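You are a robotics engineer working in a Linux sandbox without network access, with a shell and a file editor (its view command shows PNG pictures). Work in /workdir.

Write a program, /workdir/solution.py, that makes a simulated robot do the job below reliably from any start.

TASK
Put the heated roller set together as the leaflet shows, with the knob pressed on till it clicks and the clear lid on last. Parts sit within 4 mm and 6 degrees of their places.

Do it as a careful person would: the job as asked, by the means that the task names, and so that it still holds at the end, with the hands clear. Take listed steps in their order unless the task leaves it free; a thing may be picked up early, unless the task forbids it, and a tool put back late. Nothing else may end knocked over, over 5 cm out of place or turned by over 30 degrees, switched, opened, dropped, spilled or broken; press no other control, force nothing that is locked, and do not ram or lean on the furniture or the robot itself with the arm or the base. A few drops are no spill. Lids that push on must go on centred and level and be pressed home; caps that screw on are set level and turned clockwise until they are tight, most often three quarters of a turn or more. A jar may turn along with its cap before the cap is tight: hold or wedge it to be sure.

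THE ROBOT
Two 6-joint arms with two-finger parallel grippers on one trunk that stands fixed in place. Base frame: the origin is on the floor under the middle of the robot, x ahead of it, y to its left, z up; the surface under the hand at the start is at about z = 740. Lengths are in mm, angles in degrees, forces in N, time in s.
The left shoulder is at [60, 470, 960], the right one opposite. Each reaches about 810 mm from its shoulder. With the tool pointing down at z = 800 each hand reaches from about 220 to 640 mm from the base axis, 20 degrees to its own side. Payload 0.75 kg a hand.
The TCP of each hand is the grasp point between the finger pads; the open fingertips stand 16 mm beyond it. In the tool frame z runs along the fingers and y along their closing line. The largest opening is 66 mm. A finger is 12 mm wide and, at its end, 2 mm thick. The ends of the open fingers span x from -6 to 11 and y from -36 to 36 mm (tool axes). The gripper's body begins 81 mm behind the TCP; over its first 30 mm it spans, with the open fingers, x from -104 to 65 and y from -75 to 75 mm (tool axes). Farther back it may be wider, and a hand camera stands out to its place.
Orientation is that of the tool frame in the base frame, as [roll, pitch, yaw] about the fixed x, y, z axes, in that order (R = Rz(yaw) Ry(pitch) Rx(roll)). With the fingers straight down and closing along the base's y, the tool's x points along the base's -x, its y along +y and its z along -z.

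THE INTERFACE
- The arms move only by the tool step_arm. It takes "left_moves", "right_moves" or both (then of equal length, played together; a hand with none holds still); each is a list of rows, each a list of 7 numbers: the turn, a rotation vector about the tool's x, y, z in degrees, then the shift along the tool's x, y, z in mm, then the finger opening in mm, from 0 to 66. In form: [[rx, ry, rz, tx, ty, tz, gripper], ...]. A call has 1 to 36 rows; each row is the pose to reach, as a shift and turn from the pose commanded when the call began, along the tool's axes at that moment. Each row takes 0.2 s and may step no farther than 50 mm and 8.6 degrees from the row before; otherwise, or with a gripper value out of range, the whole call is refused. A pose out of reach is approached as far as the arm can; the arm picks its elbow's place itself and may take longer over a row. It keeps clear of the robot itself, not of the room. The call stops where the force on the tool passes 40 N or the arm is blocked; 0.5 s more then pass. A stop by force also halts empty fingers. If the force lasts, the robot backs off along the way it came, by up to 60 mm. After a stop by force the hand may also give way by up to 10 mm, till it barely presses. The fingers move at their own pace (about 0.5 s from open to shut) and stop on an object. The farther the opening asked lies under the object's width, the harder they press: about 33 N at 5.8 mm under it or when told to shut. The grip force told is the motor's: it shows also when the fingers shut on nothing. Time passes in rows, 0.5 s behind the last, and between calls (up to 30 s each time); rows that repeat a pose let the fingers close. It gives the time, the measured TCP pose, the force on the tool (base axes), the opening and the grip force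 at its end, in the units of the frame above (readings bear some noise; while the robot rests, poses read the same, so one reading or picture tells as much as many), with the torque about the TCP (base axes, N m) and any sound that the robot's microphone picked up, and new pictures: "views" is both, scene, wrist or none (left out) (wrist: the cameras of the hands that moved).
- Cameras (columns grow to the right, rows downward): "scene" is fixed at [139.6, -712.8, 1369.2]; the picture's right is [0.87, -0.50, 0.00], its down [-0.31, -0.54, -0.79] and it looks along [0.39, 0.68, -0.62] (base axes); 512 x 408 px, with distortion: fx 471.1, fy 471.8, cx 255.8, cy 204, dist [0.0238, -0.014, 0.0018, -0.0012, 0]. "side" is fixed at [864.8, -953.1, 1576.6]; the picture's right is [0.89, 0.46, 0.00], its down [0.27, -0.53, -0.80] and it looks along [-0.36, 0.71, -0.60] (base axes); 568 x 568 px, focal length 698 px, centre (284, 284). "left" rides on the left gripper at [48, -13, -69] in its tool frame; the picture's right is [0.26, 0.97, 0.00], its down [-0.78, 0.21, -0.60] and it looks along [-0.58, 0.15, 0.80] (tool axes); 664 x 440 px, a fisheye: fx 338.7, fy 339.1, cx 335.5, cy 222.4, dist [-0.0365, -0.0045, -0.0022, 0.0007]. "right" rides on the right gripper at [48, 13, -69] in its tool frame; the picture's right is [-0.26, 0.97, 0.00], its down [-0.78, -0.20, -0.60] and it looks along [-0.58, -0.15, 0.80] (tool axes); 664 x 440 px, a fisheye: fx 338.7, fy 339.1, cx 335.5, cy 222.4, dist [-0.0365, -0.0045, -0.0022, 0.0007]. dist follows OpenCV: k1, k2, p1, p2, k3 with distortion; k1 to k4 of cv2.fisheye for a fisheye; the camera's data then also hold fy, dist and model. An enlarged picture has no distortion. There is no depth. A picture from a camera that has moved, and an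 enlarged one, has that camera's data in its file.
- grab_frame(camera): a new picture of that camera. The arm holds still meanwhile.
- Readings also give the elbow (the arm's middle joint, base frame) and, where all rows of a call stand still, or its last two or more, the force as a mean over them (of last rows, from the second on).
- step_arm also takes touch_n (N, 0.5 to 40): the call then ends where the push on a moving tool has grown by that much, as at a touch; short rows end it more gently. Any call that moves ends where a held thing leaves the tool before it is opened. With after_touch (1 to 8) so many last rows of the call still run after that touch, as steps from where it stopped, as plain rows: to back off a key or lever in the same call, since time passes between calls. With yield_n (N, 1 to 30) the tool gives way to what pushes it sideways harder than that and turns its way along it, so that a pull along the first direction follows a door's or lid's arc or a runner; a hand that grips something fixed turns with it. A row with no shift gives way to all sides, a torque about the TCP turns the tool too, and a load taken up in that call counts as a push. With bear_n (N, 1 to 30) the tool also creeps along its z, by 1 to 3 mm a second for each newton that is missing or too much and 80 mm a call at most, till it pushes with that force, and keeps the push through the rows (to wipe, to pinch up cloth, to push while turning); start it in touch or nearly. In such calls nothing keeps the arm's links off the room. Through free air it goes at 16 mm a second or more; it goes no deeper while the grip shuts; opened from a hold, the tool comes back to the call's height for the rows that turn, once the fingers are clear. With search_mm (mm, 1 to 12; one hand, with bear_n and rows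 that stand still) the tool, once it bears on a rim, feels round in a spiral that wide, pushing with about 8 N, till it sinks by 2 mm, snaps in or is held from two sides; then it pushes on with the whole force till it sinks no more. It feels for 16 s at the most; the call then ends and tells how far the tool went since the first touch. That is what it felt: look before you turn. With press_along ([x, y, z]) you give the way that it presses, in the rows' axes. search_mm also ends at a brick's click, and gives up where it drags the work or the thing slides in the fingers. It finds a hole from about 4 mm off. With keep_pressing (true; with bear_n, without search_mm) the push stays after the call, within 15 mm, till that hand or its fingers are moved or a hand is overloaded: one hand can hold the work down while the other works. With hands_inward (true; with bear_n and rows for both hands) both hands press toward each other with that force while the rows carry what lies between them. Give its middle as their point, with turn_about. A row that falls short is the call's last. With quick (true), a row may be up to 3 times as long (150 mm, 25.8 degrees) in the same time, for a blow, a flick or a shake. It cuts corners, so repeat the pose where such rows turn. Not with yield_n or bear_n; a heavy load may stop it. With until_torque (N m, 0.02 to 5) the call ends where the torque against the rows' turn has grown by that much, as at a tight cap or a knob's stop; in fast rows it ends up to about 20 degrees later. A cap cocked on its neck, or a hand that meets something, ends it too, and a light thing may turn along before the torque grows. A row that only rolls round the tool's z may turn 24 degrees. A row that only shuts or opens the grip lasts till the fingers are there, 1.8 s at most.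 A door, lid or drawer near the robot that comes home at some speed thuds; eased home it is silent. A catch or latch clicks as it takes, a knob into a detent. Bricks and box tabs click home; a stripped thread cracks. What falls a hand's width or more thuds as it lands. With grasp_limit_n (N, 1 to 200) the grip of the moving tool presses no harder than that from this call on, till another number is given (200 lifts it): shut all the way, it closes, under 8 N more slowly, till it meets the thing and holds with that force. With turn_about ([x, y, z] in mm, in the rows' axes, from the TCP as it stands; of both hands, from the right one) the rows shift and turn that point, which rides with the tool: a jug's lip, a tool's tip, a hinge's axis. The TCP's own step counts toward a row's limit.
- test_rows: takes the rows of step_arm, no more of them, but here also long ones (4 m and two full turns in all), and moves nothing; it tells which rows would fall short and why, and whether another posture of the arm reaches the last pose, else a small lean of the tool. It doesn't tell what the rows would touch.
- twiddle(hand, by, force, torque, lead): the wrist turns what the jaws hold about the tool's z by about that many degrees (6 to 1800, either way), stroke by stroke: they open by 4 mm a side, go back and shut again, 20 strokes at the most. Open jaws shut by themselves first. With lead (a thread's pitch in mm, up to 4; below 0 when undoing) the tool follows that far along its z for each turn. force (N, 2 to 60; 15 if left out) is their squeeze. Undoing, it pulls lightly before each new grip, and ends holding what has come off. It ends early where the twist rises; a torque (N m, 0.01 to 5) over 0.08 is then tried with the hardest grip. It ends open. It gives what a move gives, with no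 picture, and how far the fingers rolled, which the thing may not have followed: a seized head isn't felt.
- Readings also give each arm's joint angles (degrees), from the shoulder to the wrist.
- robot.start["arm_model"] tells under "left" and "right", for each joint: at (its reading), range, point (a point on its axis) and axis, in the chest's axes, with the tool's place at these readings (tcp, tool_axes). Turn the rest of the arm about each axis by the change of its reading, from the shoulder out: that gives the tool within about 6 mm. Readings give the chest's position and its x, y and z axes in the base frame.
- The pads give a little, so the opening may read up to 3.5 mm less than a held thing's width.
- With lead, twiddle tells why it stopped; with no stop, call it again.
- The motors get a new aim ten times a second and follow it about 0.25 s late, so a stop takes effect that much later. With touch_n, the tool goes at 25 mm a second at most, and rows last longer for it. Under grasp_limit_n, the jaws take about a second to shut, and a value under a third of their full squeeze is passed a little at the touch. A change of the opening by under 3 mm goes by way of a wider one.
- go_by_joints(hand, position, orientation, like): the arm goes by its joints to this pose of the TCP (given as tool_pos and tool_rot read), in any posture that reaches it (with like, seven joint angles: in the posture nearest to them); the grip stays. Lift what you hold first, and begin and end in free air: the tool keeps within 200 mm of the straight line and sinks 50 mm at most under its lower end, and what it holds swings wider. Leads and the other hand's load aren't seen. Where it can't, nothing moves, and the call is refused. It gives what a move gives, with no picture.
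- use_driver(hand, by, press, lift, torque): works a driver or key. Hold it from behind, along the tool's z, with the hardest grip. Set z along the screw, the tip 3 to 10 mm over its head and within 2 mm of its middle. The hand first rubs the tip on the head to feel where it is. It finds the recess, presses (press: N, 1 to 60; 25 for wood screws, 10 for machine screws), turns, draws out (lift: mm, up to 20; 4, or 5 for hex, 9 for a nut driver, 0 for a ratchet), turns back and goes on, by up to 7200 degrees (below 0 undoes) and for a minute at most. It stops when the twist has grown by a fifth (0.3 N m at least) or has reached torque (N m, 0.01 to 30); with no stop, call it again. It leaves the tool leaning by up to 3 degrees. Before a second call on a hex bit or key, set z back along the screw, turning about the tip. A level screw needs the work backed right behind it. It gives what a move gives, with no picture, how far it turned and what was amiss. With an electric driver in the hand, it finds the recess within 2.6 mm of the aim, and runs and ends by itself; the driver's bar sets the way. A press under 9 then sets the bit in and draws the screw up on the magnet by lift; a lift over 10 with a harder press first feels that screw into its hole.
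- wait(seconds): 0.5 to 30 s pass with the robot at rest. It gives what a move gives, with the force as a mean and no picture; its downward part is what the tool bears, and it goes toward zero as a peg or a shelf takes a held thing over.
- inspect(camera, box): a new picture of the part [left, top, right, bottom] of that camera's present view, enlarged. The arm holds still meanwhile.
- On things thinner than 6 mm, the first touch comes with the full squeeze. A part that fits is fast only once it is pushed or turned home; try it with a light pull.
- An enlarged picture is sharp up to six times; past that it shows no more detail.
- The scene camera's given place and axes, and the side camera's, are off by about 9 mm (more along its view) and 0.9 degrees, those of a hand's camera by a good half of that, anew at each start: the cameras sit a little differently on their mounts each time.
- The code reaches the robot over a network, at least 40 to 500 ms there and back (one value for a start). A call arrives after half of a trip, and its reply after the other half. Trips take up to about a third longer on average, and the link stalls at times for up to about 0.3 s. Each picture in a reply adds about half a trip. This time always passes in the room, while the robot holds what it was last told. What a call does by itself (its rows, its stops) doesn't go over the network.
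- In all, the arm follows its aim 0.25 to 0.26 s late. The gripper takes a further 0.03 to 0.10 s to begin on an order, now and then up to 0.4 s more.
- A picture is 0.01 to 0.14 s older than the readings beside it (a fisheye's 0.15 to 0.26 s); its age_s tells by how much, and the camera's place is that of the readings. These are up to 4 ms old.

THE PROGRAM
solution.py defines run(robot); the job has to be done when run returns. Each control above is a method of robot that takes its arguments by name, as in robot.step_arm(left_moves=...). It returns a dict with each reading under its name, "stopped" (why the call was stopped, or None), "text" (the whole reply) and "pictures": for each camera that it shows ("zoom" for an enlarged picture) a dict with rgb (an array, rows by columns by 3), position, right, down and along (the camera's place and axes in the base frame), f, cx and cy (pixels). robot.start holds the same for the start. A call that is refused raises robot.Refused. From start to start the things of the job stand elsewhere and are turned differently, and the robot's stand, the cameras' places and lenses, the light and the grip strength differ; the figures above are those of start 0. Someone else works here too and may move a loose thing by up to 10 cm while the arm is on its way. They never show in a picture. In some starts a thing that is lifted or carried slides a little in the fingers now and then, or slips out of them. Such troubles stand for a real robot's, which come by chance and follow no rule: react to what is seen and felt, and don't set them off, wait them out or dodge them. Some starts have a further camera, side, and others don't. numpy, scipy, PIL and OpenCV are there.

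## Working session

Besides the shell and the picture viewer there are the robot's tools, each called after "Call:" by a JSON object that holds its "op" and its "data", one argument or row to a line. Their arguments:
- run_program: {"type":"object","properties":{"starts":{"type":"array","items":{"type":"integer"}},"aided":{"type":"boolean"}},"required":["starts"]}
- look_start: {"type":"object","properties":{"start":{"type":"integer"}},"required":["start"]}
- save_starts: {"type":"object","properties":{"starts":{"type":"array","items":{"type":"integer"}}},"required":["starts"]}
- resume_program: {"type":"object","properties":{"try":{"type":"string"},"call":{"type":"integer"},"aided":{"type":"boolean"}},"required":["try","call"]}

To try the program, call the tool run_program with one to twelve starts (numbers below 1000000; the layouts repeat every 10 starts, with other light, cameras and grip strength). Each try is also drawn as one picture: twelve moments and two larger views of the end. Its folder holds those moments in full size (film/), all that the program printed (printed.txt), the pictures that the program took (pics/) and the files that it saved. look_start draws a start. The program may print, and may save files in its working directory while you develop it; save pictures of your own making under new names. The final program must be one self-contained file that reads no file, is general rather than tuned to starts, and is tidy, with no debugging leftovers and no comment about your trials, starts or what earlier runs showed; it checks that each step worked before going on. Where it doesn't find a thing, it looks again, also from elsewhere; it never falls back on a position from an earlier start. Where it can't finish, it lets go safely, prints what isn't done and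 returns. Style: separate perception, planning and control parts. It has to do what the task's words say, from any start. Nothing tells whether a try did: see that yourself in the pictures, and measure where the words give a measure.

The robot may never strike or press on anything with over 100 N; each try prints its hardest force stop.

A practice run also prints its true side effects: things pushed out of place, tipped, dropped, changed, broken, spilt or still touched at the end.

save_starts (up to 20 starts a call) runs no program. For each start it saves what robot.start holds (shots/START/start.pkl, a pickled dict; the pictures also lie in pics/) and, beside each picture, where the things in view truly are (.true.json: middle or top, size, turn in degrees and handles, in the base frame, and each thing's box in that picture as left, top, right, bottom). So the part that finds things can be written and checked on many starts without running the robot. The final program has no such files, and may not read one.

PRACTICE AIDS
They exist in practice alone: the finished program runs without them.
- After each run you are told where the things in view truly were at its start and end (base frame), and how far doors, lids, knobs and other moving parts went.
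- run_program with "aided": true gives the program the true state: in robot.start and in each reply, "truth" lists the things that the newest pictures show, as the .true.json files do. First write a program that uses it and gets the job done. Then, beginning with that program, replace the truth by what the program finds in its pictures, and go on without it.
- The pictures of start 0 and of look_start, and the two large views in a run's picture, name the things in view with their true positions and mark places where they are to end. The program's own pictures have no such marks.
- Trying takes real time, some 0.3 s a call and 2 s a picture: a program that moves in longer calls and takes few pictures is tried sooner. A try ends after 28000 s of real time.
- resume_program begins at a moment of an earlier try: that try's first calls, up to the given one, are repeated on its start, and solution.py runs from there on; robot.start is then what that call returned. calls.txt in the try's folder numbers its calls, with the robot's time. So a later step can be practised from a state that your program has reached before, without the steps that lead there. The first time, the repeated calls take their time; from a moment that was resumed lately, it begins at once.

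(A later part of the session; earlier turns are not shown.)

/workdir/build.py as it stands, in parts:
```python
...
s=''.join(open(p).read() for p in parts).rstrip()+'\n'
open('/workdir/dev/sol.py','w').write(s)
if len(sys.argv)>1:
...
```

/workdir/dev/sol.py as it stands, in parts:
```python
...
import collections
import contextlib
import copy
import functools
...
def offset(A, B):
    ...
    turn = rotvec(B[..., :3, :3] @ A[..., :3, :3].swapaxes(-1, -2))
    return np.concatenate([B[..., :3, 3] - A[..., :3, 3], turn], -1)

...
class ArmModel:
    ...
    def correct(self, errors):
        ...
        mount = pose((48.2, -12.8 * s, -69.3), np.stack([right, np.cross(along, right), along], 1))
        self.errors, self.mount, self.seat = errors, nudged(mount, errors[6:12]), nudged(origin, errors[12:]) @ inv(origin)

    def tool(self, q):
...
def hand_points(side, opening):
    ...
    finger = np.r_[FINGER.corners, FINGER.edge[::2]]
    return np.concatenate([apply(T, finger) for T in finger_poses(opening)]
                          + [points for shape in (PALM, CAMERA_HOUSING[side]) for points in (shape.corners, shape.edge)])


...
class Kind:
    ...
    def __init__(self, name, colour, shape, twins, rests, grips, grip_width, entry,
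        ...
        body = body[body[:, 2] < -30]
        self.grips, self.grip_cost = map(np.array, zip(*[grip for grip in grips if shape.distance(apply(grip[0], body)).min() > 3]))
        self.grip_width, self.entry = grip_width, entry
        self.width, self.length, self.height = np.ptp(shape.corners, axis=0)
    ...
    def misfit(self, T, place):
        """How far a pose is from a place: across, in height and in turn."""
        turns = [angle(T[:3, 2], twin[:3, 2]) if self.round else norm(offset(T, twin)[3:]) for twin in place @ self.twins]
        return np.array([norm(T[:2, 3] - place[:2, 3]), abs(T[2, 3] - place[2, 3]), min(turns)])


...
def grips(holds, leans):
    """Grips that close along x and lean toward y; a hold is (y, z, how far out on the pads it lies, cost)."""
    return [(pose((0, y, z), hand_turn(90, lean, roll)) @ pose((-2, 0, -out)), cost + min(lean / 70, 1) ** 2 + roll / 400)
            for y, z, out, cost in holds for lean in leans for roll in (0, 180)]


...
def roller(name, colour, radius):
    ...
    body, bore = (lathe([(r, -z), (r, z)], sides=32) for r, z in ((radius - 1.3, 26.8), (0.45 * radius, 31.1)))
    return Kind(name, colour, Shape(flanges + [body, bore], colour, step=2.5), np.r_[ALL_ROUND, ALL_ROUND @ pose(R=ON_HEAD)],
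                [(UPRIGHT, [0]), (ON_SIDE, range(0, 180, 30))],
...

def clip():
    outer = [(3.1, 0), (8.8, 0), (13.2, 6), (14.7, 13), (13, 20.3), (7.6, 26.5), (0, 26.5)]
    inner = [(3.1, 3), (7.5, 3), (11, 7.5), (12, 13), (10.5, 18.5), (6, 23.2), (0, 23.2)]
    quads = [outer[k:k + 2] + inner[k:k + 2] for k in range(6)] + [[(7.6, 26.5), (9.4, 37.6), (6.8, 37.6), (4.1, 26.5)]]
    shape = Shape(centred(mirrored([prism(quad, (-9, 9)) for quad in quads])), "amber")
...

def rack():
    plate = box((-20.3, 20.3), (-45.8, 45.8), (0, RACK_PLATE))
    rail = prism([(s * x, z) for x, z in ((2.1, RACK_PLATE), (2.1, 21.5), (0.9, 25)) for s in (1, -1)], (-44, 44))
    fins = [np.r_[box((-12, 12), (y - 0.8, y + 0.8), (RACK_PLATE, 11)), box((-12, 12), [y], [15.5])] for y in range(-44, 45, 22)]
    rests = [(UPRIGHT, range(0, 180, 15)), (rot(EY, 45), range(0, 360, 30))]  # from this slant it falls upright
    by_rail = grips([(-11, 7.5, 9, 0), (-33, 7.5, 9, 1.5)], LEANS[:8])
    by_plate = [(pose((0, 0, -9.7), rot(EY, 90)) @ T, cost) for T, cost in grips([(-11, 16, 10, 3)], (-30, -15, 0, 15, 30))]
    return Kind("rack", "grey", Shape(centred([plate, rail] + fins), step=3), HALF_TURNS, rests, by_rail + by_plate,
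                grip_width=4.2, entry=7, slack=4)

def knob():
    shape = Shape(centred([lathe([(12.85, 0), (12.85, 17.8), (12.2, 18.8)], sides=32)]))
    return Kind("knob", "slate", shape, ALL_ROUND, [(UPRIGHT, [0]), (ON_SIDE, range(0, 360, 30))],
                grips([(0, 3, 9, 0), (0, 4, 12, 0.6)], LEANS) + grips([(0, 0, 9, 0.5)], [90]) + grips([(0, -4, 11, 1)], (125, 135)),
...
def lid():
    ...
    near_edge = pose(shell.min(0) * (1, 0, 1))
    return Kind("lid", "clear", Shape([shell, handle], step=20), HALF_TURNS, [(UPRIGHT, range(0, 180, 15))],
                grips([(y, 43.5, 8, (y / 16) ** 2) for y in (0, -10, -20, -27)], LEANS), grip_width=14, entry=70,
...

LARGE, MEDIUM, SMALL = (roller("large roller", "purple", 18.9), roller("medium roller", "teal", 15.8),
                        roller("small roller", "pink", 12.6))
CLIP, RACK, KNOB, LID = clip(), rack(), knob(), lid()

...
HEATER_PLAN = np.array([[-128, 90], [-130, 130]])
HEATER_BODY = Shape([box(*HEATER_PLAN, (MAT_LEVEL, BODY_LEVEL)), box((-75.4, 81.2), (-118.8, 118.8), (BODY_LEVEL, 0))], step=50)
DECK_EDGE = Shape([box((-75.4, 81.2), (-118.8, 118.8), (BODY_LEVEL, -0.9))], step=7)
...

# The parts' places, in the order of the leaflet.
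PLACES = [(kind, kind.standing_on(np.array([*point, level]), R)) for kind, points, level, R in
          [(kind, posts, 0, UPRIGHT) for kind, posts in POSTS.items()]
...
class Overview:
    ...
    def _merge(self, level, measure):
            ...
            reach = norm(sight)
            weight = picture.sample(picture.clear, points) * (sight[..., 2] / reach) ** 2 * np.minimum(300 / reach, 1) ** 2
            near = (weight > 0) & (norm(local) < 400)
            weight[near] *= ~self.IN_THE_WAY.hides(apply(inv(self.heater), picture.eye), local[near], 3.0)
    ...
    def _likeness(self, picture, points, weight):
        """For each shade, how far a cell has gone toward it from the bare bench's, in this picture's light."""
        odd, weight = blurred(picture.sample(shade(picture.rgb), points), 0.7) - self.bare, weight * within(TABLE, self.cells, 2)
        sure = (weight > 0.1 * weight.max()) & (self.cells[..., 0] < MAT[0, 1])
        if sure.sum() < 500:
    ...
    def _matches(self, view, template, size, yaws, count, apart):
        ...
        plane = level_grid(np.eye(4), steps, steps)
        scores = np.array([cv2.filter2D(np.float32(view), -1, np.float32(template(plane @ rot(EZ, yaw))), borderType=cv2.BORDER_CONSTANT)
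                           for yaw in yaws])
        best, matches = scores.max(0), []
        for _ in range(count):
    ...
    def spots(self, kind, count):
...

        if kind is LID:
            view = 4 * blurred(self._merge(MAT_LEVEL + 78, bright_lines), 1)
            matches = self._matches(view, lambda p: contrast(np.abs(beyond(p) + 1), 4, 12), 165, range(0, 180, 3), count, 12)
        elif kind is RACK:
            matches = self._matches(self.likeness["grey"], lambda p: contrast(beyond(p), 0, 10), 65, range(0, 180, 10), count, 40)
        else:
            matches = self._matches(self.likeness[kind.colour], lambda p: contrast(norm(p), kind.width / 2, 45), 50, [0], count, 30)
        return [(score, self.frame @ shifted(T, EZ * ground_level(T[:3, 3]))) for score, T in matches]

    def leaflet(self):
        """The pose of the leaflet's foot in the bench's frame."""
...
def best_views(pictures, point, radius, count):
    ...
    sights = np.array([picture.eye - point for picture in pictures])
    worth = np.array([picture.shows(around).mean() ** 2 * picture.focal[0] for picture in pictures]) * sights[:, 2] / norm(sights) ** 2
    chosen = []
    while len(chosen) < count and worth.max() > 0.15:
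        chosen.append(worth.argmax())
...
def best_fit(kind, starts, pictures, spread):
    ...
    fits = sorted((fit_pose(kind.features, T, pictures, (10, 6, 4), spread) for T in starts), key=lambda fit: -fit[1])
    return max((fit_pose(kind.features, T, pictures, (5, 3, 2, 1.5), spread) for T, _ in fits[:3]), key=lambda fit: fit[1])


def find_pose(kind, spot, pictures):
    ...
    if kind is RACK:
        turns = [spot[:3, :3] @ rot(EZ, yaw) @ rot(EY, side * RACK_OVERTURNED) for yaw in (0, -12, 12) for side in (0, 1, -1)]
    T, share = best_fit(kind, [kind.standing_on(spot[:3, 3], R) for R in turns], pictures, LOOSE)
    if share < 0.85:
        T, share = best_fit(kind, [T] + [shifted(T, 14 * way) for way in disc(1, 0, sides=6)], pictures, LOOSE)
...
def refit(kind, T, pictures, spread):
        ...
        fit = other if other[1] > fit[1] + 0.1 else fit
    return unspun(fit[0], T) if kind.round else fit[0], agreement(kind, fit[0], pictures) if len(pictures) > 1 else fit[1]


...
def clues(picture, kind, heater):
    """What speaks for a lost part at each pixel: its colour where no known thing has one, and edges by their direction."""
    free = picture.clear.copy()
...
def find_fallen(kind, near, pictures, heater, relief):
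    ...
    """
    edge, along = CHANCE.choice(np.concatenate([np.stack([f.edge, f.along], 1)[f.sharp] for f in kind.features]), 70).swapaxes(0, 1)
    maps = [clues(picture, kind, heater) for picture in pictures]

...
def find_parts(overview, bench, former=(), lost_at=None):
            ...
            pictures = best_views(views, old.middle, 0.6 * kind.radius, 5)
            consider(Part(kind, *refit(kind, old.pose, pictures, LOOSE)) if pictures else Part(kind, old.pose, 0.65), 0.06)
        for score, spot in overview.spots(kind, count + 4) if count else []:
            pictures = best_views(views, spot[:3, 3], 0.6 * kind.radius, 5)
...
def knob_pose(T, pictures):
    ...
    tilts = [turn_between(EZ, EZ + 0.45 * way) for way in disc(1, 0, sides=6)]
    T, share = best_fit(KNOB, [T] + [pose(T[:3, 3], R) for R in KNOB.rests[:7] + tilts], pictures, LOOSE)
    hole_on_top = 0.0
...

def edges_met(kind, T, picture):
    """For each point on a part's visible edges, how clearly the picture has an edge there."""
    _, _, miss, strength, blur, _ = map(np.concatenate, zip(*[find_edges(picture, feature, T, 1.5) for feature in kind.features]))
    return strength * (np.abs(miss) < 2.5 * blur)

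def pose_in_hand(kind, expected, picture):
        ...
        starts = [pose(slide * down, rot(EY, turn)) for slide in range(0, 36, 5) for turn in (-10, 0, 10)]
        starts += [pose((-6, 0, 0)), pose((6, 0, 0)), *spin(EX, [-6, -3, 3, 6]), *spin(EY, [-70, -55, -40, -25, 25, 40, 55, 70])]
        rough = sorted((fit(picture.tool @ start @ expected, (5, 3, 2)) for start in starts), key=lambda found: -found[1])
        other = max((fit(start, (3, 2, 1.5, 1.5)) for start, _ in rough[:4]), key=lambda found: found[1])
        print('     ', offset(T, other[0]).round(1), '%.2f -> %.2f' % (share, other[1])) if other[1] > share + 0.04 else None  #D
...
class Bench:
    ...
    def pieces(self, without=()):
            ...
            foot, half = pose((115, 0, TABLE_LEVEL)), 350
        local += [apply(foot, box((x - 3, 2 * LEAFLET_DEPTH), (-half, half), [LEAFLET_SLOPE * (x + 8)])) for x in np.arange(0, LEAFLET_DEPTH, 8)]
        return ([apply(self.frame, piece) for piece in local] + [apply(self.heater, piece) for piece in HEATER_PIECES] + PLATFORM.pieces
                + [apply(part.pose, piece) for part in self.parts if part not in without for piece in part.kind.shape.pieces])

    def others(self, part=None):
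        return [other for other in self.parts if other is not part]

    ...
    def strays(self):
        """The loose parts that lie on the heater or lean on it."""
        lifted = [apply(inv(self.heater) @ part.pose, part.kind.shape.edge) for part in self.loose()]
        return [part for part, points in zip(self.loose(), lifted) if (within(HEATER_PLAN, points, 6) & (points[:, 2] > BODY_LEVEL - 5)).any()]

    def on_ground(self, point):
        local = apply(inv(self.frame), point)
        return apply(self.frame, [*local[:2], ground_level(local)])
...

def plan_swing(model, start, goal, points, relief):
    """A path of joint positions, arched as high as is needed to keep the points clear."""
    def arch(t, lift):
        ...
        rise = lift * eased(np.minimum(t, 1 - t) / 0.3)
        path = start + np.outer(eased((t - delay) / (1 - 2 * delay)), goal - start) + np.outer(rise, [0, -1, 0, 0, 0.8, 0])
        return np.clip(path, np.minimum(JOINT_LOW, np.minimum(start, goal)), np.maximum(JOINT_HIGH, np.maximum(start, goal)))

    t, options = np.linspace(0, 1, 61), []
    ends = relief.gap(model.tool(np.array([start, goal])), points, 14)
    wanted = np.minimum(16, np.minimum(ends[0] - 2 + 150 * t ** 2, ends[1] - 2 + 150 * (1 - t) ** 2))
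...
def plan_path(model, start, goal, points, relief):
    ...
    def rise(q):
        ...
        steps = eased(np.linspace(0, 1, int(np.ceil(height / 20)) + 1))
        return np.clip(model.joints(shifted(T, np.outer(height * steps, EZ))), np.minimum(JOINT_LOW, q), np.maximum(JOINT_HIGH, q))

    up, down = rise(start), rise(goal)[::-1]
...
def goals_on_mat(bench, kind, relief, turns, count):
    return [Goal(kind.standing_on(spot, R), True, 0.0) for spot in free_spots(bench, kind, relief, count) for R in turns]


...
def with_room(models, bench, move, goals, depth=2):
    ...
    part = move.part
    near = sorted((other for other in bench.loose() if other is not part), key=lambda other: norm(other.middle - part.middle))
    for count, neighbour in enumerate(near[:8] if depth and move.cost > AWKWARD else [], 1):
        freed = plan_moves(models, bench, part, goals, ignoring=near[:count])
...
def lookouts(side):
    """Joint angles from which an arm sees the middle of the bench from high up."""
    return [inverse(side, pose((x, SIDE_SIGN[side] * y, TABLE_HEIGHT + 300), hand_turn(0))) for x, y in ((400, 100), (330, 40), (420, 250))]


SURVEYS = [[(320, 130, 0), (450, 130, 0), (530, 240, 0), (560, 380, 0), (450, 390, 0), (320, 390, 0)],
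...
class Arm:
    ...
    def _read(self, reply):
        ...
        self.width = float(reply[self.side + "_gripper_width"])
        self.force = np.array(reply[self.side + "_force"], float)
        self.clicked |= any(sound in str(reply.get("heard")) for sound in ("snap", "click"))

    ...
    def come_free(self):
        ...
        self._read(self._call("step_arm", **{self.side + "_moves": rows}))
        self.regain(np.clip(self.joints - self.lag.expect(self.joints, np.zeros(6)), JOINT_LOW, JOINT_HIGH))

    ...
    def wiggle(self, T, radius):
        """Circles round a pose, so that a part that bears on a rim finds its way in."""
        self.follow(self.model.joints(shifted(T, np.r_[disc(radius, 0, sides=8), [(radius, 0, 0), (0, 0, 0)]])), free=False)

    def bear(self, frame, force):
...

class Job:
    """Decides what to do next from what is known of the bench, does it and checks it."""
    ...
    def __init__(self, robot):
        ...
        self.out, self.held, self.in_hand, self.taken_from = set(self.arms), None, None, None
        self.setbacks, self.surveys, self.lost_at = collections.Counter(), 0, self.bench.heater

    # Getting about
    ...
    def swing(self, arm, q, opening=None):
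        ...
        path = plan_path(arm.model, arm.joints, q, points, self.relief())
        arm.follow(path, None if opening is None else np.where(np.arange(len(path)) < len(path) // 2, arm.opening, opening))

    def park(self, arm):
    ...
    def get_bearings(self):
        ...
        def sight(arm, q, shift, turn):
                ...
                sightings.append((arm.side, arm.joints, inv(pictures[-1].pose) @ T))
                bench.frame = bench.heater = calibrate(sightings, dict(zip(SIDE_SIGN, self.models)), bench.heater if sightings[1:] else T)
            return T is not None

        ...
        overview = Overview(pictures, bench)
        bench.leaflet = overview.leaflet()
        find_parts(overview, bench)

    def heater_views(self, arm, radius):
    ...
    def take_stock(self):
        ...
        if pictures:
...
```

```bash
cd /workdir && cp -r src dev/src_before_tidy && cp dev/sol.py dev/sol_old.py && cat > dev/e.py <<'EOF'
import sys; sys.path.insert(0,'/workdir/dev')
from ed import *
sub('20','''        self.errors, self.mount, self.seat = errors, nudged(mount, errors[6:12]), nudged(origin, errors[12:]) @ inv(origin)
''','''        self.errors, self.mount = errors, nudged(mount, errors[6:12])
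        self.seat = nudged(origin, errors[12:]) @ inv(origin)
''')
sub('20','''    return np.concatenate([apply(T, finger) for T in finger_poses(opening)]
                          + [points for shape in (PALM, CAMERA_HOUSING[side]) for points in (shape.corners, shape.edge)])
''','''    body = [points for shape in (PALM, CAMERA_HOUSING[side]) for points in (shape.corners, shape.edge)]
    return np.concatenate([apply(T, finger) for T in finger_poses(opening)] + body)
''')
sub('30','''        self.grips, self.grip_cost = map(np.array, zip(*[grip for grip in grips if shape.distance(apply(grip[0], body)).min() > 3]))
''','''        clear = [(T, cost) for T, cost in grips if shape.distance(apply(T, body)).min() > 3]
        self.grips, self.grip_cost = map(np.array, zip(*clear))
''')
sub('30','''        turns = [angle(T[:3, 2], twin[:3, 2]) if self.round else norm(offset(T, twin)[3:]) for twin in place @ self.twins]
        return np.array([norm(T[:2, 3] - place[:2, 3]), abs(T[2, 3] - place[2, 3]), min(turns)])
''','''        twins = place @ self.twins
        turns = angle(T[:3, 2], twins[:, :3, 2]) if self.round else norm(offset(T, twins)[:, 3:])
        return np.array([norm(T[:2, 3] - place[:2, 3]), abs(T[2, 3] - place[2, 3]), turns.min()])
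''')
sub('10','''    return np.concatenate([B[..., :3, 3] - A[..., :3, 3], turn], -1)''','''    return np.concatenate([B[..., :3, 3] - A[..., :3, 3], turn], -1)''')
sub('30','''    return [(pose((0, y, z), hand_turn(90, lean, roll)) @ pose((-2, 0, -out)), cost + min(lean / 70, 1) ** 2 + roll / 400)
''','''    return [(pose((0, y, z), hand_turn(90, lean, roll)) @ pose((-2, 0, -out)),
             cost + min(lean / 70, 1) ** 2 + roll / 400)
''')
cut('30','    return Kind(name, colour, Shape(flanges','\n\ndef clip','''    shape, twins = Shape(flanges + [body, bore], colour, step=2.5), np.r_[ALL_ROUND, ALL_ROUND @ pose(R=ON_HEAD)]
    rests = [(UPRIGHT, [0]), (ON_SIDE, range(0, 180, 30))]
    by_end = grips([(0, 17, 3, 0), (0, 22, 6, 0.3), (0, 22, 11, 0.9)], LEANS)
    by_middle = grips([(0, 0, 5, 0), (0, 0, 10, 0.5)], [90])
    return Kind(name, colour, shape, twins, rests, by_end + by_middle, grip_width=1.9 * radius, entry=50, slack=13)
''')
cut('30','    quads = [outer','\n\ndef rack','''    jaw = [outer[k:k + 2] + inner[k:k + 2] for k in range(6)]
    wing = [(7.6, 26.5), (9.4, 37.6), (6.8, 37.6), (4.1, 26.5)]
    shape = Shape(centred(mirrored([prism(quad, (-9, 9)) for quad in jaw + [wing]])), "amber")
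    rests = [(UPRIGHT, range(0, 180, 30)), (ON_SIDE, range(0, 360, 30)), (rot(EY, 102), range(0, 360, 30)),
             (ON_HEAD, range(0, 180, 30))]
    by_wings = grips([(0, 18, 8, 0), (-4, 18, 8, 0.4), (-6, 18, 9, 0.9)], LEANS + (90,))
    by_hinge = [(spin(EZ, 90) @ T, cost) for T, cost in grips([(0, 5, 7, 3), (0, 5, 11, 3.5)], range(35, 160, 15))]
    return Kind("clip", "amber", shape, HALF_TURNS, rests, by_wings + by_hinge, grip_width=18.8, entry=20.5, slack=4.5)
''')
sub('30','''    fins = [np.r_[box((-12, 12), (y - 0.8, y + 0.8), (RACK_PLATE, 11)), box((-12, 12), [y], [15.5])] for y in range(-44, 45, 22)]
''','''    fins = [np.r_[box((-12, 12), (y - 0.8, y + 0.8), (RACK_PLATE, 11)), box((-12, 12), [y], [15.5])]
            for y in range(-44, 45, 22)]
''')
sub('30','''    by_plate = [(pose((0, 0, -9.7), rot(EY, 90)) @ T, cost) for T, cost in grips([(-11, 16, 10, 3)], (-30, -15, 0, 15, 30))]
''','''    by_plate = [(pose((0, 0, -9.7), rot(EY, 90)) @ T, cost)
                for T, cost in grips([(-11, 16, 10, 3)], range(-30, 31, 15))]
''')
cut('30','    return Kind("knob"','\n\ndef lid','''    rests = [(UPRIGHT, [0]), (ON_SIDE, range(0, 360, 30))]
    by_top = grips([(0, 3, 9, 0), (0, 4, 12, 0.6)], LEANS)
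    by_side = grips([(0, 0, 9, 0.5)], [90]) + grips([(0, -4, 11, 1)], (125, 135))
    return Kind("knob", "slate", shape, ALL_ROUND, rests, by_top + by_side, grip_width=25.7, entry=11, slack=6)
''')
cut('30','    return Kind("lid"','\n\nLARGE, MEDIUM','''    slants = [(near_edge @ spin(EY, -tilt) @ inv(near_edge), 2.5 + tilt / 2) for tilt in (2, 4, 6, 8)]
    by_handle = grips([(y, 43.5, 8, (y / 16) ** 2) for y in (0, -10, -20, -27)], LEANS)
    return Kind("lid", "clear", Shape([shell, handle], step=20), HALF_TURNS, [(UPRIGHT, range(0, 180, 15))], by_handle,
                grip_width=14, entry=70, slants=slants, release_room=26, features=[rims, Shape([handle], step=4)])
''')
cut('30','HEATER_BODY = Shape','\n# The parts\' places','''DECK_PLAN, WELL_PLAN = ((-75.4, 81.2), (-118.8, 118.8)), ((-72, 29.5), (-103.5, -54.5))
HEATER_BODY = Shape([box(*HEATER_PLAN, (MAT_LEVEL, BODY_LEVEL)), box(*DECK_PLAN, (BODY_LEVEL, 0))], step=50)
DECK_EDGE = Shape([box(*DECK_PLAN, (BODY_LEVEL, -0.9))], step=7)
HEATER_PIECES = HEATER_BODY.pieces + [box(*WELL_PLAN, (0, 7)), lathe([(3.5, BODY_LEVEL), (3.5, 2)], SHAFT)] + [
    lathe([(0.4 * RING_RADIUS[kind], z) for z in (0, POST_HEIGHT)], post) for kind in POSTS for post in POSTS[kind]]
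''')
sub('50','''            weight = picture.sample(picture.clear, points) * (sight[..., 2] / reach) ** 2 * np.minimum(300 / reach, 1) ** 2
''','''            steepness, nearness = sight[..., 2] / reach, np.minimum(300 / reach, 1)
            weight = picture.sample(picture.clear, points) * steepness ** 2 * nearness ** 2
''')
sub('50','''        odd, weight = blurred(picture.sample(shade(picture.rgb), points), 0.7) - self.bare, weight * within(TABLE, self.cells, 2)
''','''        odd = blurred(picture.sample(shade(picture.rgb), points), 0.7) - self.bare
        weight = weight * within(TABLE, self.cells, 2)
''')
sub('50','''        scores = np.array([cv2.filter2D(np.float32(view), -1, np.float32(template(plane @ rot(EZ, yaw))), borderType=cv2.BORDER_CONSTANT)
                           for yaw in yaws])
''','''        kernels = (np.float32(template(plane @ rot(EZ, yaw))) for yaw in yaws)
        scores = np.array([cv2.filter2D(np.float32(view), -1, k, borderType=cv2.BORDER_CONSTANT) for k in kernels])
''')
cut('50','        if kind is LID:\n            view = 4','        return [(score, self.frame','''        if kind is LID:
            matches = self._matches(4 * blurred(self._merge(MAT_LEVEL + 78, bright_lines), 1),
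                                    lambda p: contrast(np.abs(beyond(p) + 1), 4, 12), 165, range(0, 180, 3), count, 12)
        elif kind is RACK:
            matches = self._matches(self.likeness[kind.colour],
                                    lambda p: contrast(beyond(p), 0, 10), 65, range(0, 180, 10), count, 40)
        else:
            matches = self._matches(self.likeness[kind.colour],
                                    lambda p: contrast(norm(p), kind.width / 2, 45), 50, [0], count, 30)
''')
sub('50','''    worth = np.array([picture.shows(around).mean() ** 2 * picture.focal[0] for picture in pictures]) * sights[:, 2] / norm(sights) ** 2
    chosen = []
''','''    detail = np.array([picture.shows(around).mean() ** 2 * picture.focal[0] for picture in pictures])
    worth, chosen = detail * sights[:, 2] / norm(sights) ** 2, []
''')
sub('50','''    return max((fit_pose(kind.features, T, pictures, (5, 3, 2, 1.5), spread) for T, _ in fits[:3]), key=lambda fit: fit[1])
''','''    finer = (fit_pose(kind.features, T, pictures, (5, 3, 2, 1.5), spread) for T, _ in fits[:3])
    return max(finer, key=lambda fit: fit[1])
''')
sub('50','''        turns = [spot[:3, :3] @ rot(EZ, yaw) @ rot(EY, side * RACK_OVERTURNED) for yaw in (0, -12, 12) for side in (0, 1, -1)]
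''','''        turns = [spot[:3, :3] @ rot(EZ, yaw) @ rot(EY, side * RACK_OVERTURNED)
                 for yaw in (0, -12, 12) for side in (0, 1, -1)]
''')
sub('50','''    return unspun(fit[0], T) if kind.round else fit[0], agreement(kind, fit[0], pictures) if len(pictures) > 1 else fit[1]
''','''    share = agreement(kind, fit[0], pictures) if len(pictures) > 1 else fit[1]
    return unspun(fit[0], T) if kind.round else fit[0], share
''')
sub('50','''"""What speaks for a lost part at each pixel: its colour where no known thing has one, and edges by their direction."""''','''"""What speaks for a lost part at each pixel: its colour where no known thing has one, and edges by direction."""''')
sub('50','''    edge, along = CHANCE.choice(np.concatenate([np.stack([f.edge, f.along], 1)[f.sharp] for f in kind.features]), 70).swapaxes(0, 1)
''','''    sharp = np.concatenate([np.stack([feature.edge, feature.along], 1)[feature.sharp] for feature in kind.features])
    edge, along = CHANCE.choice(sharp, 70).swapaxes(0, 1)
''')
sub('50','''            consider(Part(kind, *refit(kind, old.pose, pictures, LOOSE)) if pictures else Part(kind, old.pose, 0.65), 0.06)
''','''            T, share = refit(kind, old.pose, pictures, LOOSE) if pictures else (old.pose, 0.65)
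            consider(Part(kind, T, share), 0.06)
''')
sub('50','''    _, _, miss, strength, blur, _ = map(np.concatenate, zip(*[find_edges(picture, feature, T, 1.5) for feature in kind.features]))
''','''    found = [find_edges(picture, feature, T, 1.5) for feature in kind.features]
    _, _, miss, strength, blur, _ = map(np.concatenate, zip(*found))
''')
sub('50','''        starts += [pose((-6, 0, 0)), pose((6, 0, 0)), *spin(EX, [-6, -3, 3, 6]), *spin(EY, [-70, -55, -40, -25, 25, 40, 55, 70])]
        rough = sorted((fit(picture.tool @ start @ expected, (5, 3, 2)) for start in starts), key=lambda found: -found[1])
''','''        starts += [pose((-6, 0, 0)), pose((6, 0, 0)), *spin(EX, [-6, -3, 3, 6])]
        starts += list(spin(EY, [-70, -55, -40, -25, 25, 40, 55, 70]))
        rough = [fit(picture.tool @ start @ expected, (5, 3, 2)) for start in starts]
        rough.sort(key=lambda found: -found[1])
''')
cut('50','        local += [apply(foot, box((x - 3','\n    def others','''        local += [apply(foot, box((x - 3, 2 * LEAFLET_DEPTH), (-half, half), [LEAFLET_SLOPE * (x + 8)]))
                  for x in np.arange(0, LEAFLET_DEPTH, 8)]
        things = [(self.frame, local), (self.heater, HEATER_PIECES), (np.eye(4), PLATFORM.pieces)]
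        things += [(part.pose, part.kind.shape.pieces) for part in self.parts if part not in without]
        return [apply(T, piece) for T, pieces in things for piece in pieces]
''')
cut('50','        lifted = [apply(inv(self.heater)','\n    def on_ground','''        def on_heater(part):
            points = apply(inv(self.heater) @ part.pose, part.kind.shape.edge)
            return (within(HEATER_PLAN, points, 6) & (points[:, 2] > BODY_LEVEL - 5)).any()

        return list(filter(on_heater, self.loose()))
''')
sub('50','''    T, share = best_fit(KNOB, [T] +''','''    T, _ = best_fit(KNOB, [T] +''')
sub('60','''def plan_swing(''','''def in_range(path, *ends):
    """A path held within the joints' ranges, or within its ends where these lie beyond them."""
    return np.clip(path, np.min([JOINT_LOW, *ends], 0), np.max([JOINT_HIGH, *ends], 0))


def plan_swing(''')
cut('60','        path = start + np.outer(eased','\n    t, options','''        level = start + np.outer(eased((t - delay) / (1 - 2 * delay)), goal - start)
        return in_range(level + np.outer(rise, [0, -1, 0, 0, 0.8, 0]), start, goal)
''')
sub('60','''        return np.clip(model.joints(shifted(T, np.outer(height * steps, EZ))), np.minimum(JOINT_LOW, q), np.maximum(JOINT_HIGH, q))
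''','''        return in_range(model.joints(shifted(T, np.outer(height * steps, EZ))), q)
''')
sub('60','''    return [Goal(kind.standing_on(spot, R), True, 0.0) for spot in free_spots(bench, kind, relief, count) for R in turns]
''','''    spots = free_spots(bench, kind, relief, count)
    return [Goal(kind.standing_on(spot, R), True, 0.0) for spot in spots for R in turns]
''')
sub('60','''    near = sorted((other for other in bench.loose() if other is not part), key=lambda other: norm(other.middle - part.middle))
''','''    near = [other for other in bench.loose() if other is not part]
    near.sort(key=lambda other: norm(other.middle - part.middle))
''')
sub('60','''    return [inverse(side, pose((x, SIDE_SIGN[side] * y, TABLE_HEIGHT + 300), hand_turn(0))) for x, y in ((400, 100), (330, 40), (420, 250))]
''','''    return [inverse(side, pose((x, SIDE_SIGN[side] * y, TABLE_HEIGHT + 300), hand_turn(0)))
            for x, y in ((400, 100), (330, 40), (420, 250))]
''')
sub('70','''        self.follow(self.model.joints(shifted(T, np.r_[disc(radius, 0, sides=8), [(radius, 0, 0), (0, 0, 0)]])), free=False)
''','''        circle = np.r_[disc(radius, 0, sides=8), [(radius, 0, 0), (0, 0, 0)]]
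        self.follow(self.model.joints(shifted(T, circle)), free=False)
''')
sub('70','''        self.force = np.array(reply[self.side + "_force"], float)
''','''        self.force = np.array(reply[self.side + "_force"], float)  #D
''')
sub('70','''        self.regain(np.clip(self.joints - self.lag.expect(self.joints, np.zeros(6)), JOINT_LOW, JOINT_HIGH))''','''        self.regain(in_range(self.joints - self.lag.expect(self.joints, np.zeros(6))))''')
sub('80','''        arm.follow(path, None if opening is None else np.where(np.arange(len(path)) < len(path) // 2, arm.opening, opening))
''','''        first_half = np.arange(len(path)) < len(path) // 2
        arm.follow(path, None if opening is None else np.where(first_half, arm.opening, opening))
''')
sub('80','''                bench.frame = bench.heater = calibrate(sightings, dict(zip(SIDE_SIGN, self.models)), bench.heater if sightings[1:] else T)
''','''                guess = bench.heater if sightings[1:] else T
                bench.frame = bench.heater = calibrate(sightings, dict(zip(SIDE_SIGN, self.models)), guess)
''')
sub('80','''"""Looks over the whole bench, from other places than last time, and finds the heater and the loose parts anew."""''','''"""Looks over the whole bench, from other places than before, and finds the heater and the loose parts anew."""''')
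cut('80','        pictures, part.examined = self.close_ups(part, 3), True','        if part.share < 0.5:','''        pictures, part.examined = self.close_ups(part, 3), True
        if pictures:
            T, part.share = closer_pose(part, pictures, self.bench)
            print('examined', part, offset(part.pose, T), 't%.0f %.2f' % (angle(T[:3, 2], EZ), part.share))  #D
            part.move_to(T)
''')
sub('50','''def edges_met(''','''def closer_pose(part, pictures, bench):
    """A loose part's pose from close views, even if it lies otherwise than was thought; and the share that fits."""
    kind = part.kind
    if kind is KNOB:
        return knob_pose(part.pose, pictures)
    fits = [refit(kind, part.pose, pictures, LOOSE)]
    if fits[0][1] < 0.75:
        lying, _ = find_pose(kind, pose(bench.on_ground(part.middle), rot(EZ, heading(part.pose[:3, 1]) - 90)), pictures)
        fits.append((lying, agreement(kind, lying, pictures)))
        fits.append(find_fallen(kind, fits[0][0], pictures, bench.heater, Relief(bench.pieces(without=[part]))))
    return max(fits, key=lambda fit: fit[1])


def edges_met(''')
sub('50','''        lying, _ = find_pose(kind, pose(bench.on_ground(part.middle), rot(EZ, heading(part.pose[:3, 1]) - 90)), pictures)
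''','''        spot = pose(bench.on_ground(part.middle), rot(EZ, heading(part.pose[:3, 1]) - 90))
        lying, _ = find_pose(kind, spot, pictures)
''')
sub('80','''            seen = Part(part.kind, *refit(part.kind, part.pose, [p.behind(self.bench.others(part)) for p in pictures], IN_PLACE))
''','''            views = [picture.behind(self.bench.others(part)) for picture in pictures]
            seen = Part(part.kind, *refit(part.kind, part.pose, views, IN_PLACE))
''')
sub('80','''                goals = [Goal(self.taken_from, True, AWKWARD)] + goals_on_mat(self.bench, kind, self.relief(), turns, 12)
                target, cost = self.best_pose(arm, goals)
''','''                goals = goals_on_mat(self.bench, kind, self.relief(), turns, 12)
                target, cost = self.best_pose(arm, [Goal(self.taken_from, True, AWKWARD)] + goals)
''')
sub('80','''            if not part.examined and (part.kind is KNOB or part.share < 0.7 or part in self.bench.strays() or not feasible):
''','''            doubtful = part.kind is KNOB or part.share < 0.7 or part in self.bench.strays() or not feasible
            if doubtful and not part.examined:
''')
sub('80','''        return max(ready, key=lambda place: min(norm(self.bench.pose_of(place)[:3, 3] - shoulder(side)) for side in SIDE_SIGN), default=None)
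''','''        shoulders = np.array([shoulder(side) for side in SIDE_SIGN])
        return max(ready, key=lambda place: norm(self.bench.pose_of(place)[:3, 3] - shoulders).min(), default=None)
''')
sub('80','''class Job:''','''TROUBLES = (Setback, Stopped, ValueError)  # a fit can fail with the last where a picture shows too little


class Job:''')
sub('80','''        self.setbacks, self.surveys, self.lost_at = collections.Counter(), 0, self.bench.heater
''','''        self.setbacks, self.trouble = collections.Counter(), None
        self.surveys, self.lost_at = 0, self.bench.heater
''')
sub('80','''        bench.leaflet = overview.leaflet()
        find_parts(overview, bench)
''','''        bench.leaflet, bench.parts = overview.leaflet(), []
        find_parts(overview, bench)
''')
cut('80','            except (Setback, Stopped) as trouble:\n                print("SETBACK',None,'''            except TROUBLES as trouble:
                print("SETBACK:", place, repr(trouble))  #D
                self.setbacks[place] += 1
                self.trouble, upset = trouble, True

    def withdraw(self):
        """Puts down whatever is still held and takes both hands away from the bench."""
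        self.recover()
        for arm in list(self.out):
            self.park(arm)

    def persist(self, step):
        """Does a step, anew after each setback; gives whether it got done."""
        for attempt in range(self.TRIES):
            try:
                if attempt:
                    self.recover()
                step()
                return True
            except TROUBLES as trouble:
                print("SETBACK:", step.__name__, repr(trouble))  #D
                self.trouble = trouble
        return False

    def report(self):
        undone = collections.Counter(PLACES[place][0].name for place in self.bench.open_places())
        if not undone:
            return "The set is put together."
        parts = ", ".join("%d x %s" % (count, name) for name, count in undone.items())
        return "Not in place: %s. Last trouble: %s." % (parts, self.trouble)


def run(robot):
    job = Job(robot)
    if job.persist(job.get_bearings):
        job.assemble()
    if not job.persist(job.withdraw):
        print("The hands couldn't be taken away: %s." % job.trouble)
    print(job.report())
''')
sub('00','import contextlib\n','')
EOF
python3 dev/e.py && python3 build.py final && awk 'length>120{print FILENAME":"FNR": "length}' solution.py; cd dev; cat > eq.py <<'EOF'
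import sol,sol_old,numpy as np
for a,b in zip(sol.PLACES,sol_old.PLACES):
    assert np.allclose(a[1],b[1]); a,b=a[0],b[0]
    assert np.allclose(a.grips,b.grips) and np.allclose(a.grip_cost,b.grip_cost) and np.allclose(a.rests,b.rests) and np.allclose(a.shape.edge,b.shape.edge) and np.allclose(a.twins,b.twins),a.name
    assert (a.slack,a.entry,a.grip_width,a.release_opening,len(a.slants))==(b.slack,b.entry,b.grip_width,b.release_opening,len(b.slants))
    T=sol.nudged(np.eye(4),np.random.randn(6)*9); assert np.allclose(a.misfit(T,np.eye(4)),b.misfit(T,np.eye(4)))
A,B=sol.Bench(np.eye(4)).pieces(),sol_old.Bench(np.eye(4)).pieces(); assert len(A)==len(B) and all(np.allclose(a,b) for a,b in zip(A,B))
assert np.allclose(sol.hand_points('left',20),sol_old.hand_points('left',20)); print('same')
EOF
OMP_NUM_THREADS=1 python3 eq.py;  OMP_NUM_THREADS=1 python3 s2.py 0 x | cut -c1-150 | tail -12
```

```text
same
0 17 [562.  68.] -0.0 la 0.79, cl 0.74, kn 0.92 !e5 !t26(-1) 0.8 10.4
2 17 [565.  69.] 0.0 kn 0.98 0.8 9.1
14 17 [566.  70.] -0.0 li 0.76, kn 0.82 !e7 !t8(-1) 0.8 12.4
6 17 [572.  71.] 0.0 me 0.79, cl 0.67, kn 0.97 !e9 !t84(-1) 0.8 12.3
8 17 [571.  60.] -1.0 li 0.86 !e5, cl 0.89 !e5, kn 0.88 !t17(-1) 0.8 9.1
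```

Call:
{"op": "run_program", "data": {
  "starts": [42,43]
}}

```text
start 42: the program ran to its end; ended at 1218 s after 550 calls; force stops 0; side effects: none; picture: runs/025_start42/film.png
truly, at the start (base frame, mm): large hair roller middle [328.0, -348.0, 771.0], turned -53.0 degrees; large hair roller middle [315.0, -124.0, 771.0], turned 48.0 degrees; large hair roller middle [397.0, -127.0, 779.0], turned -47.0 degrees; large hair roller middle [518.0, -157.0, 779.0], turned 168.0 degrees; medium hair roller middle [561.0, -386.0, 771.0], turned 136.0 degrees; medium hair roller middle [639.0, -198.0, 779.0], turned -106.0 degrees; medium hair roller middle [500.0, -234.0, 779.0], turned 34.0 degrees; small hair roller middle [389.0, -352.0, 771.0], turned -138.0 degrees; small hair roller middle [507.0, -101.0, 779.0], turned -144.0 degrees; small hair roller middle [605.0, -270.0, 779.0], turned 73.0 degrees; clip rack middle [344.0, 157.0, 761.0], turned -102.0 degrees; claw clip middle [303.0, 377.0, 759.0], turned 80.0 degrees; claw clip middle [353.0, 14.0, 767.0], turned 134.0 degrees; claw clip middle [311.0, -64.0, 759.0], turned 60.0 degrees; claw clip middle [321.0, 67.0, 759.0], turned 3.0 degrees; clear heater lid middle [567.0, 429.0, 800.0], turned -105.0 degrees
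truly, at the end (base frame, mm): large hair roller middle [621.0, 97.0, 824.0], turned 22.0 degrees; large hair roller middle [619.0, 40.0, 824.0], turned 122.0 degrees; large hair roller middle [620.0, -20.0, 824.0], turned -77.0 degrees; large hair roller middle [620.0, 155.0, 824.0], turned -133.0 degrees; medium hair roller middle [566.0, 52.0, 824.0], turned 91.0 degrees; medium hair roller middle [568.0, 158.0, 824.0], turned -76.0 degrees; medium hair roller middle [567.0, 105.0, 824.0], turned 64.0 degrees; small hair roller middle [518.0, 159.0, 824.0], turned 177.0 degrees; small hair roller middle [517.0, 106.0, 824.0], turned -113.0 degrees; small hair roller middle [517.0, 52.0, 824.0], turned 146.0 degrees; clip rack middle [545.0, -12.0, 806.0], turned -90.0 degrees; claw clip middle [512.0, -11.0, 818.0], turned -90.0 degrees; claw clip middle [534.0, -11.0, 818.0], turned -90.0 degrees; claw clip middle [579.0, -12.0, 818.0], turned -90.0 degrees; claw clip middle [557.0, -11.0, 818.0], turned -90.0 degrees; clear heater lid middle [570.0, 69.0, 836.0], turned 90.0 degrees
The set is put together.

start 43: the program ran to its end; ended at 1159 s after 565 calls; force stops 0; side effects: none; picture: runs/025_start43/film.png
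truly, at the start (base frame, mm): large hair roller middle [393.0, 101.0, 779.0], turned 172.0 degrees; large hair roller middle [533.0, -378.0, 758.0], turned -9.0 degrees; large hair roller middle [517.0, -262.0, 779.0], turned -57.0 degrees; large hair roller middle [316.0, -263.0, 771.0], turned 28.0 degrees; medium hair roller middle [613.0, -317.0, 779.0], turned 94.0 degrees; medium hair roller middle [322.0, 71.0, 771.0], turned 79.0 degrees; medium hair roller middle [418.0, -420.0, 771.0], turned 77.0 degrees; small hair roller middle [425.0, -264.0, 779.0], turned 26.0 degrees; small hair roller middle [386.0, -152.0, 779.0], turned 72.0 degrees; small hair roller middle [594.0, -227.0, 779.0], turned 74.0 degrees; clip rack middle [383.0, -17.0, 761.0], turned 0.0 degrees; claw clip middle [312.0, 425.0, 759.0], turned -149.0 degrees; claw clip middle [374.0, 422.0, 767.0], turned 81.0 degrees; claw clip middle [314.0, -92.0, 759.0], turned -146.0 degrees; claw clip middle [321.0, 123.0, 759.0], turned -100.0 degrees; clear heater lid middle [545.0, 338.0, 800.0], turned 0.0 degrees
truly, at the end (base frame, mm): large hair roller middle [619.0, 39.0, 824.0], turned -83.0 degrees; large hair roller middle [619.0, -19.0, 824.0], turned -138.0 degrees; large hair roller middle [620.0, 97.0, 824.0], turned -72.0 degrees; large hair roller middle [620.0, 155.0, 824.0], turned 50.0 degrees; medium hair roller middle [567.0, 158.0, 824.0], turned -42.0 degrees; medium hair roller middle [567.0, 52.0, 824.0], turned -161.0 degrees; medium hair roller middle [567.0, 106.0, 824.0], turned 81.0 degrees; small hair roller middle [516.0, 52.0, 824.0], turned -22.0 degrees; small hair roller middle [516.0, 106.0, 824.0], turned 116.0 degrees; small hair roller middle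 [517.0, 158.0, 824.0], turned -119.0 degrees; clip rack middle [545.0, -12.0, 806.0], turned -90.0 degrees; claw clip middle [534.0, -11.0, 818.0], turned 89.0 degrees; claw clip middle [513.0, -11.0, 818.0], turned -90.0 degrees; claw clip middle [578.0, -12.0, 818.0], turned 89.0 degrees; claw clip middle [557.0, -12.0, 818.0], turned 89.0 degrees; clear heater lid middle [569.0, 69.0, 836.0], turned -90.0 degrees
The set is put together.
```

```bash
cd /workdir && ls runs/025_start42 runs/025_start42/film; ls runs/025_start42/pics | tail -24 | tr '\n' ' '; grep -n -i "snap\|click" runs/024_start10/log.txt | cut -c1-250; grep -n "knob" runs/024_start10/log.txt | tail -4 | cut -c1-150; tail -42 runs/024_start10/log.txt | cut -c1-110 | head -22; ls dev/*.png | head -30
```

```text
runs/025_start42:
calls.txt
film
film.png
pics
printed.txt
solution.py

runs/025_start42/film:
00_0s.png
01_46s.png
02_88s.png
03_140s.png
04_216s.png
05_309s.png
06_387s.png
07_539s.png
08_740s.png
09_910s.png
10_1063s.png
11_1218s.png
549_left.json 549_left.png 550_zoom.json 550_zoom.png 552_left.json 552_left.png 558_left.json 558_left.png 562_left.json 562_left.png 576_left.json 576_left.png 578_left.json 578_left.png 580_left.json 580_left.png 582_left.json 582_left.png 588_left.json 588_left.png 592_left.json 592_left.png 604_left.json 604_left.png 102:[272 p76] TEXT heard: snap
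90:[245 p67] plan 15 knob at [327 310 754] 0.1 direct
91:[255 p73] examined knob at [327 310 754] [  0.6  -0.1   0.1 -28.5   3.5  63.2] t25 0.88
92:[255 p73] plan 15 knob at [327 309 754] 0.1 direct
93:[259 p74] pick knob at [327 309 754] left lean 18 [-0.1 -0.9  0.4 -1.3 -1.8 -0.7] 0.83
[270 p76]   at 4 [ 0.8 -0.5  3.6 -0.2 -0.1  0.2]
[271 p76]   at 0 [ 0.7 -0.2  0.3 -0.1  0.   0.2]
[272 p76] TEXT heard: snap
[272 p76]   press 6 [ 1.1 -0.5 -0.9] [ 2.6 -3.7  5.4]
[281 p79]   all 3 [0.8 0.1 1.1] 0.80
[281 p79]   all 2 [1.1 0.2 3.1] 0.58
[281 p79]   all 1 [1.4 0.1 2.7] 0.60
[281 p79]   all 0 [0.6 0.3 2.7] 0.75
[281 p79]   all 6 [0.8 0.4 1.8] 0.65
[281 p79]   all 5 [1.3 0.6 3. ] 0.61
[281 p79]   all 4 [1.2 0.2 2.5] 0.60
[281 p79]   all 9 [0.6 0.5 0.6] 0.71
[281 p79]   all 8 [1.2 0.3 3.2] 0.68
[281 p79]   all 7 [0.9 0.2 2.9] 0.82
[281 p79]   all 14 [1.2 0.6 0.8] 0.78
[281 p79]   all 13 [1.1 0.6 0.9] 0.73
[281 p79]   all 11 [1.7 0.2 1.9] 0.82
[281 p79]   all 12 [1.9 0.3 0.4] 0.73
[281 p79] plan 16 lid at [541 385 799] 3.6 via
[284 p80] pick lid at [541 385 799] left lean 0 [ 0.9 -0.3 -0.5  0.1 -0.2  0.1] 0.87
[287 p80]   width 13.8 [ 0.5 -0.1  0.6 -0.1  0.1 -0.1]
[289 p81]       [ 1.1  0.  -0.1 -0.   0.2  0.1] 0.80 -> 0.85
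dev/m.png
dev/m2.png
```

```bash
cd /workdir && python3 - <<'EOF'
import cv2,numpy as np
d='runs/025_start42/pics/'
ims=[cv2.resize(cv2.imread(d+n),(664,440)) if 'zoom' not in n else cv2.copyMakeBorder(cv2.resize(cv2.imread(d+n),(440,440)),0,0,0,224,0) for n in ('550_zoom.png','562_left.png','576_left.png','580_left.png','592_left.png','604_left.png')]
cv2.imwrite('dev/m.png',np.vstack([np.hstack(ims[i:i+2]) for i in (0,2,4)]))
EOF
ls -la dev/m2.png shots | head -8; ls runs/001*/pics | head -20 | tr '\n' ' '
```

```text
-rw-r--r--  1 agent agent 3375890 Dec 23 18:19 dev/m2.png

shots:
total 88
drwxr-xr-x 22 agent agent 4096 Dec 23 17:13 .
drwxr-xr-x  8 agent agent 4096 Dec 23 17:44 ..
drwxr-xr-x  3 agent agent 4096 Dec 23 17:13 0
drwxr-xr-x  3 agent agent 4096 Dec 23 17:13 1ls: cannot access 'runs/001*/pics': No such file or directory
```

View /workdir/dev/m.png

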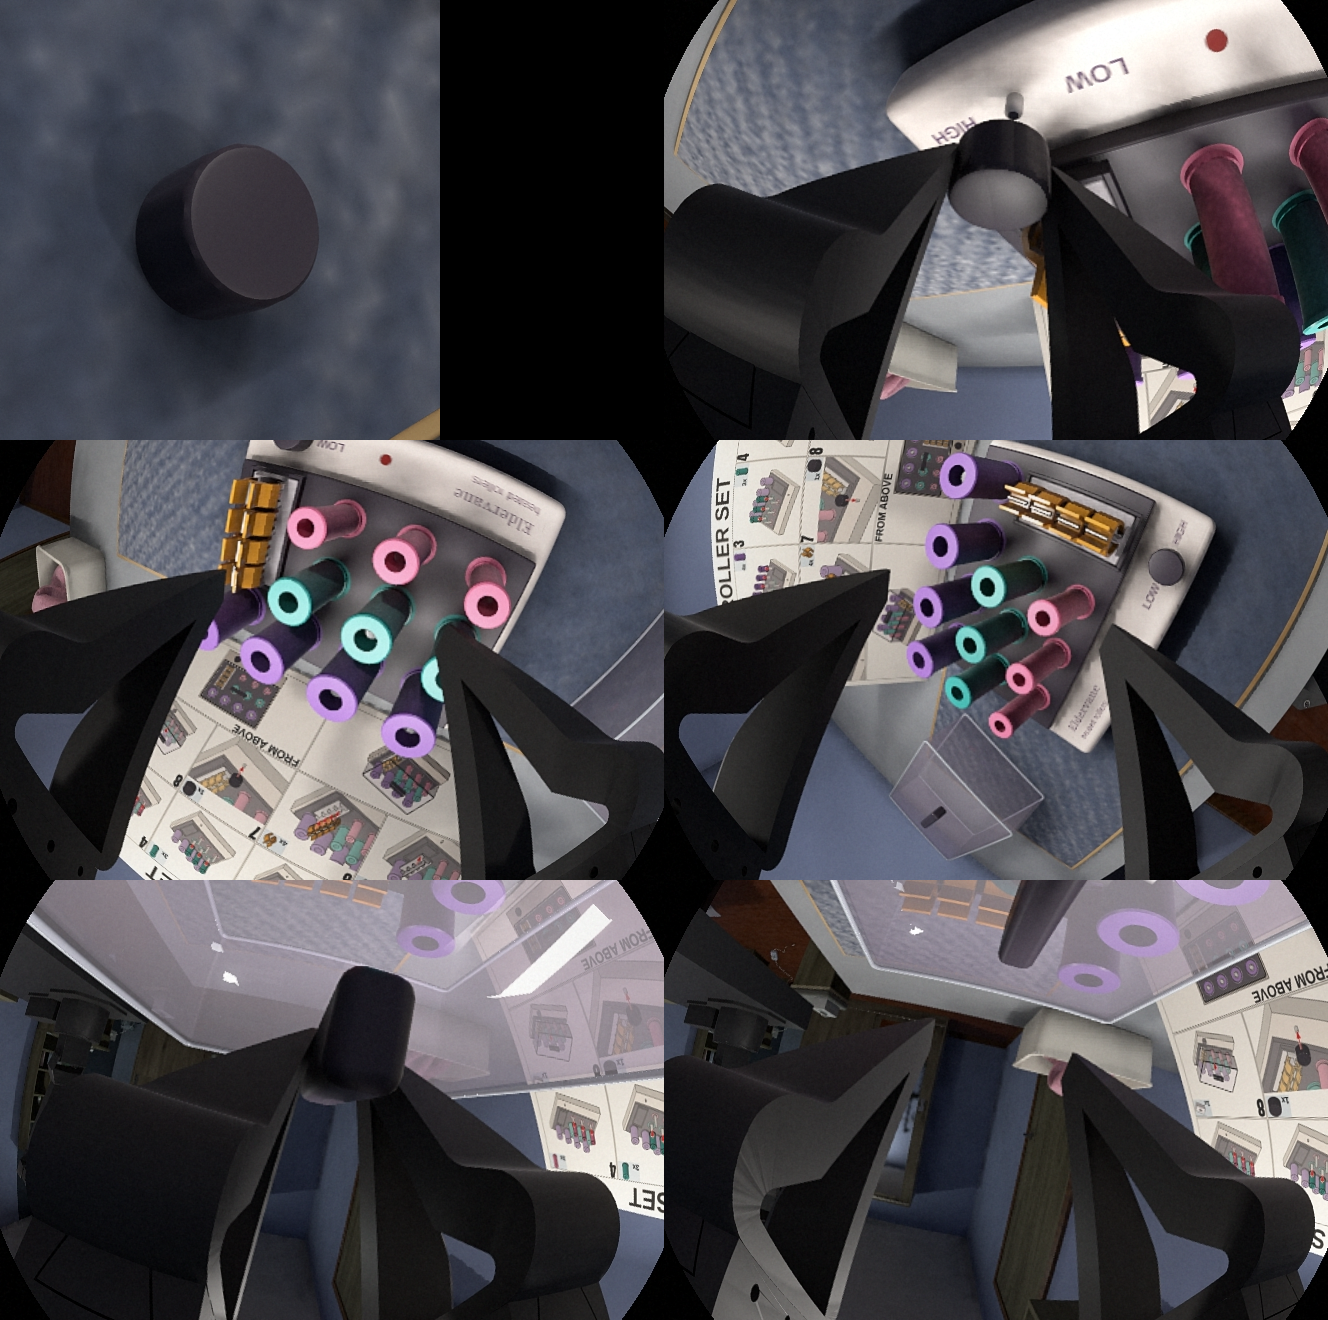

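```bash
cd /workdir && cp solution.py dev/final_v1.py && python3 build.py dev/dbg.py && df -h /workdir | tail -1
```

```text
/dev/vda        252G  7.7G   74G  10% /
```

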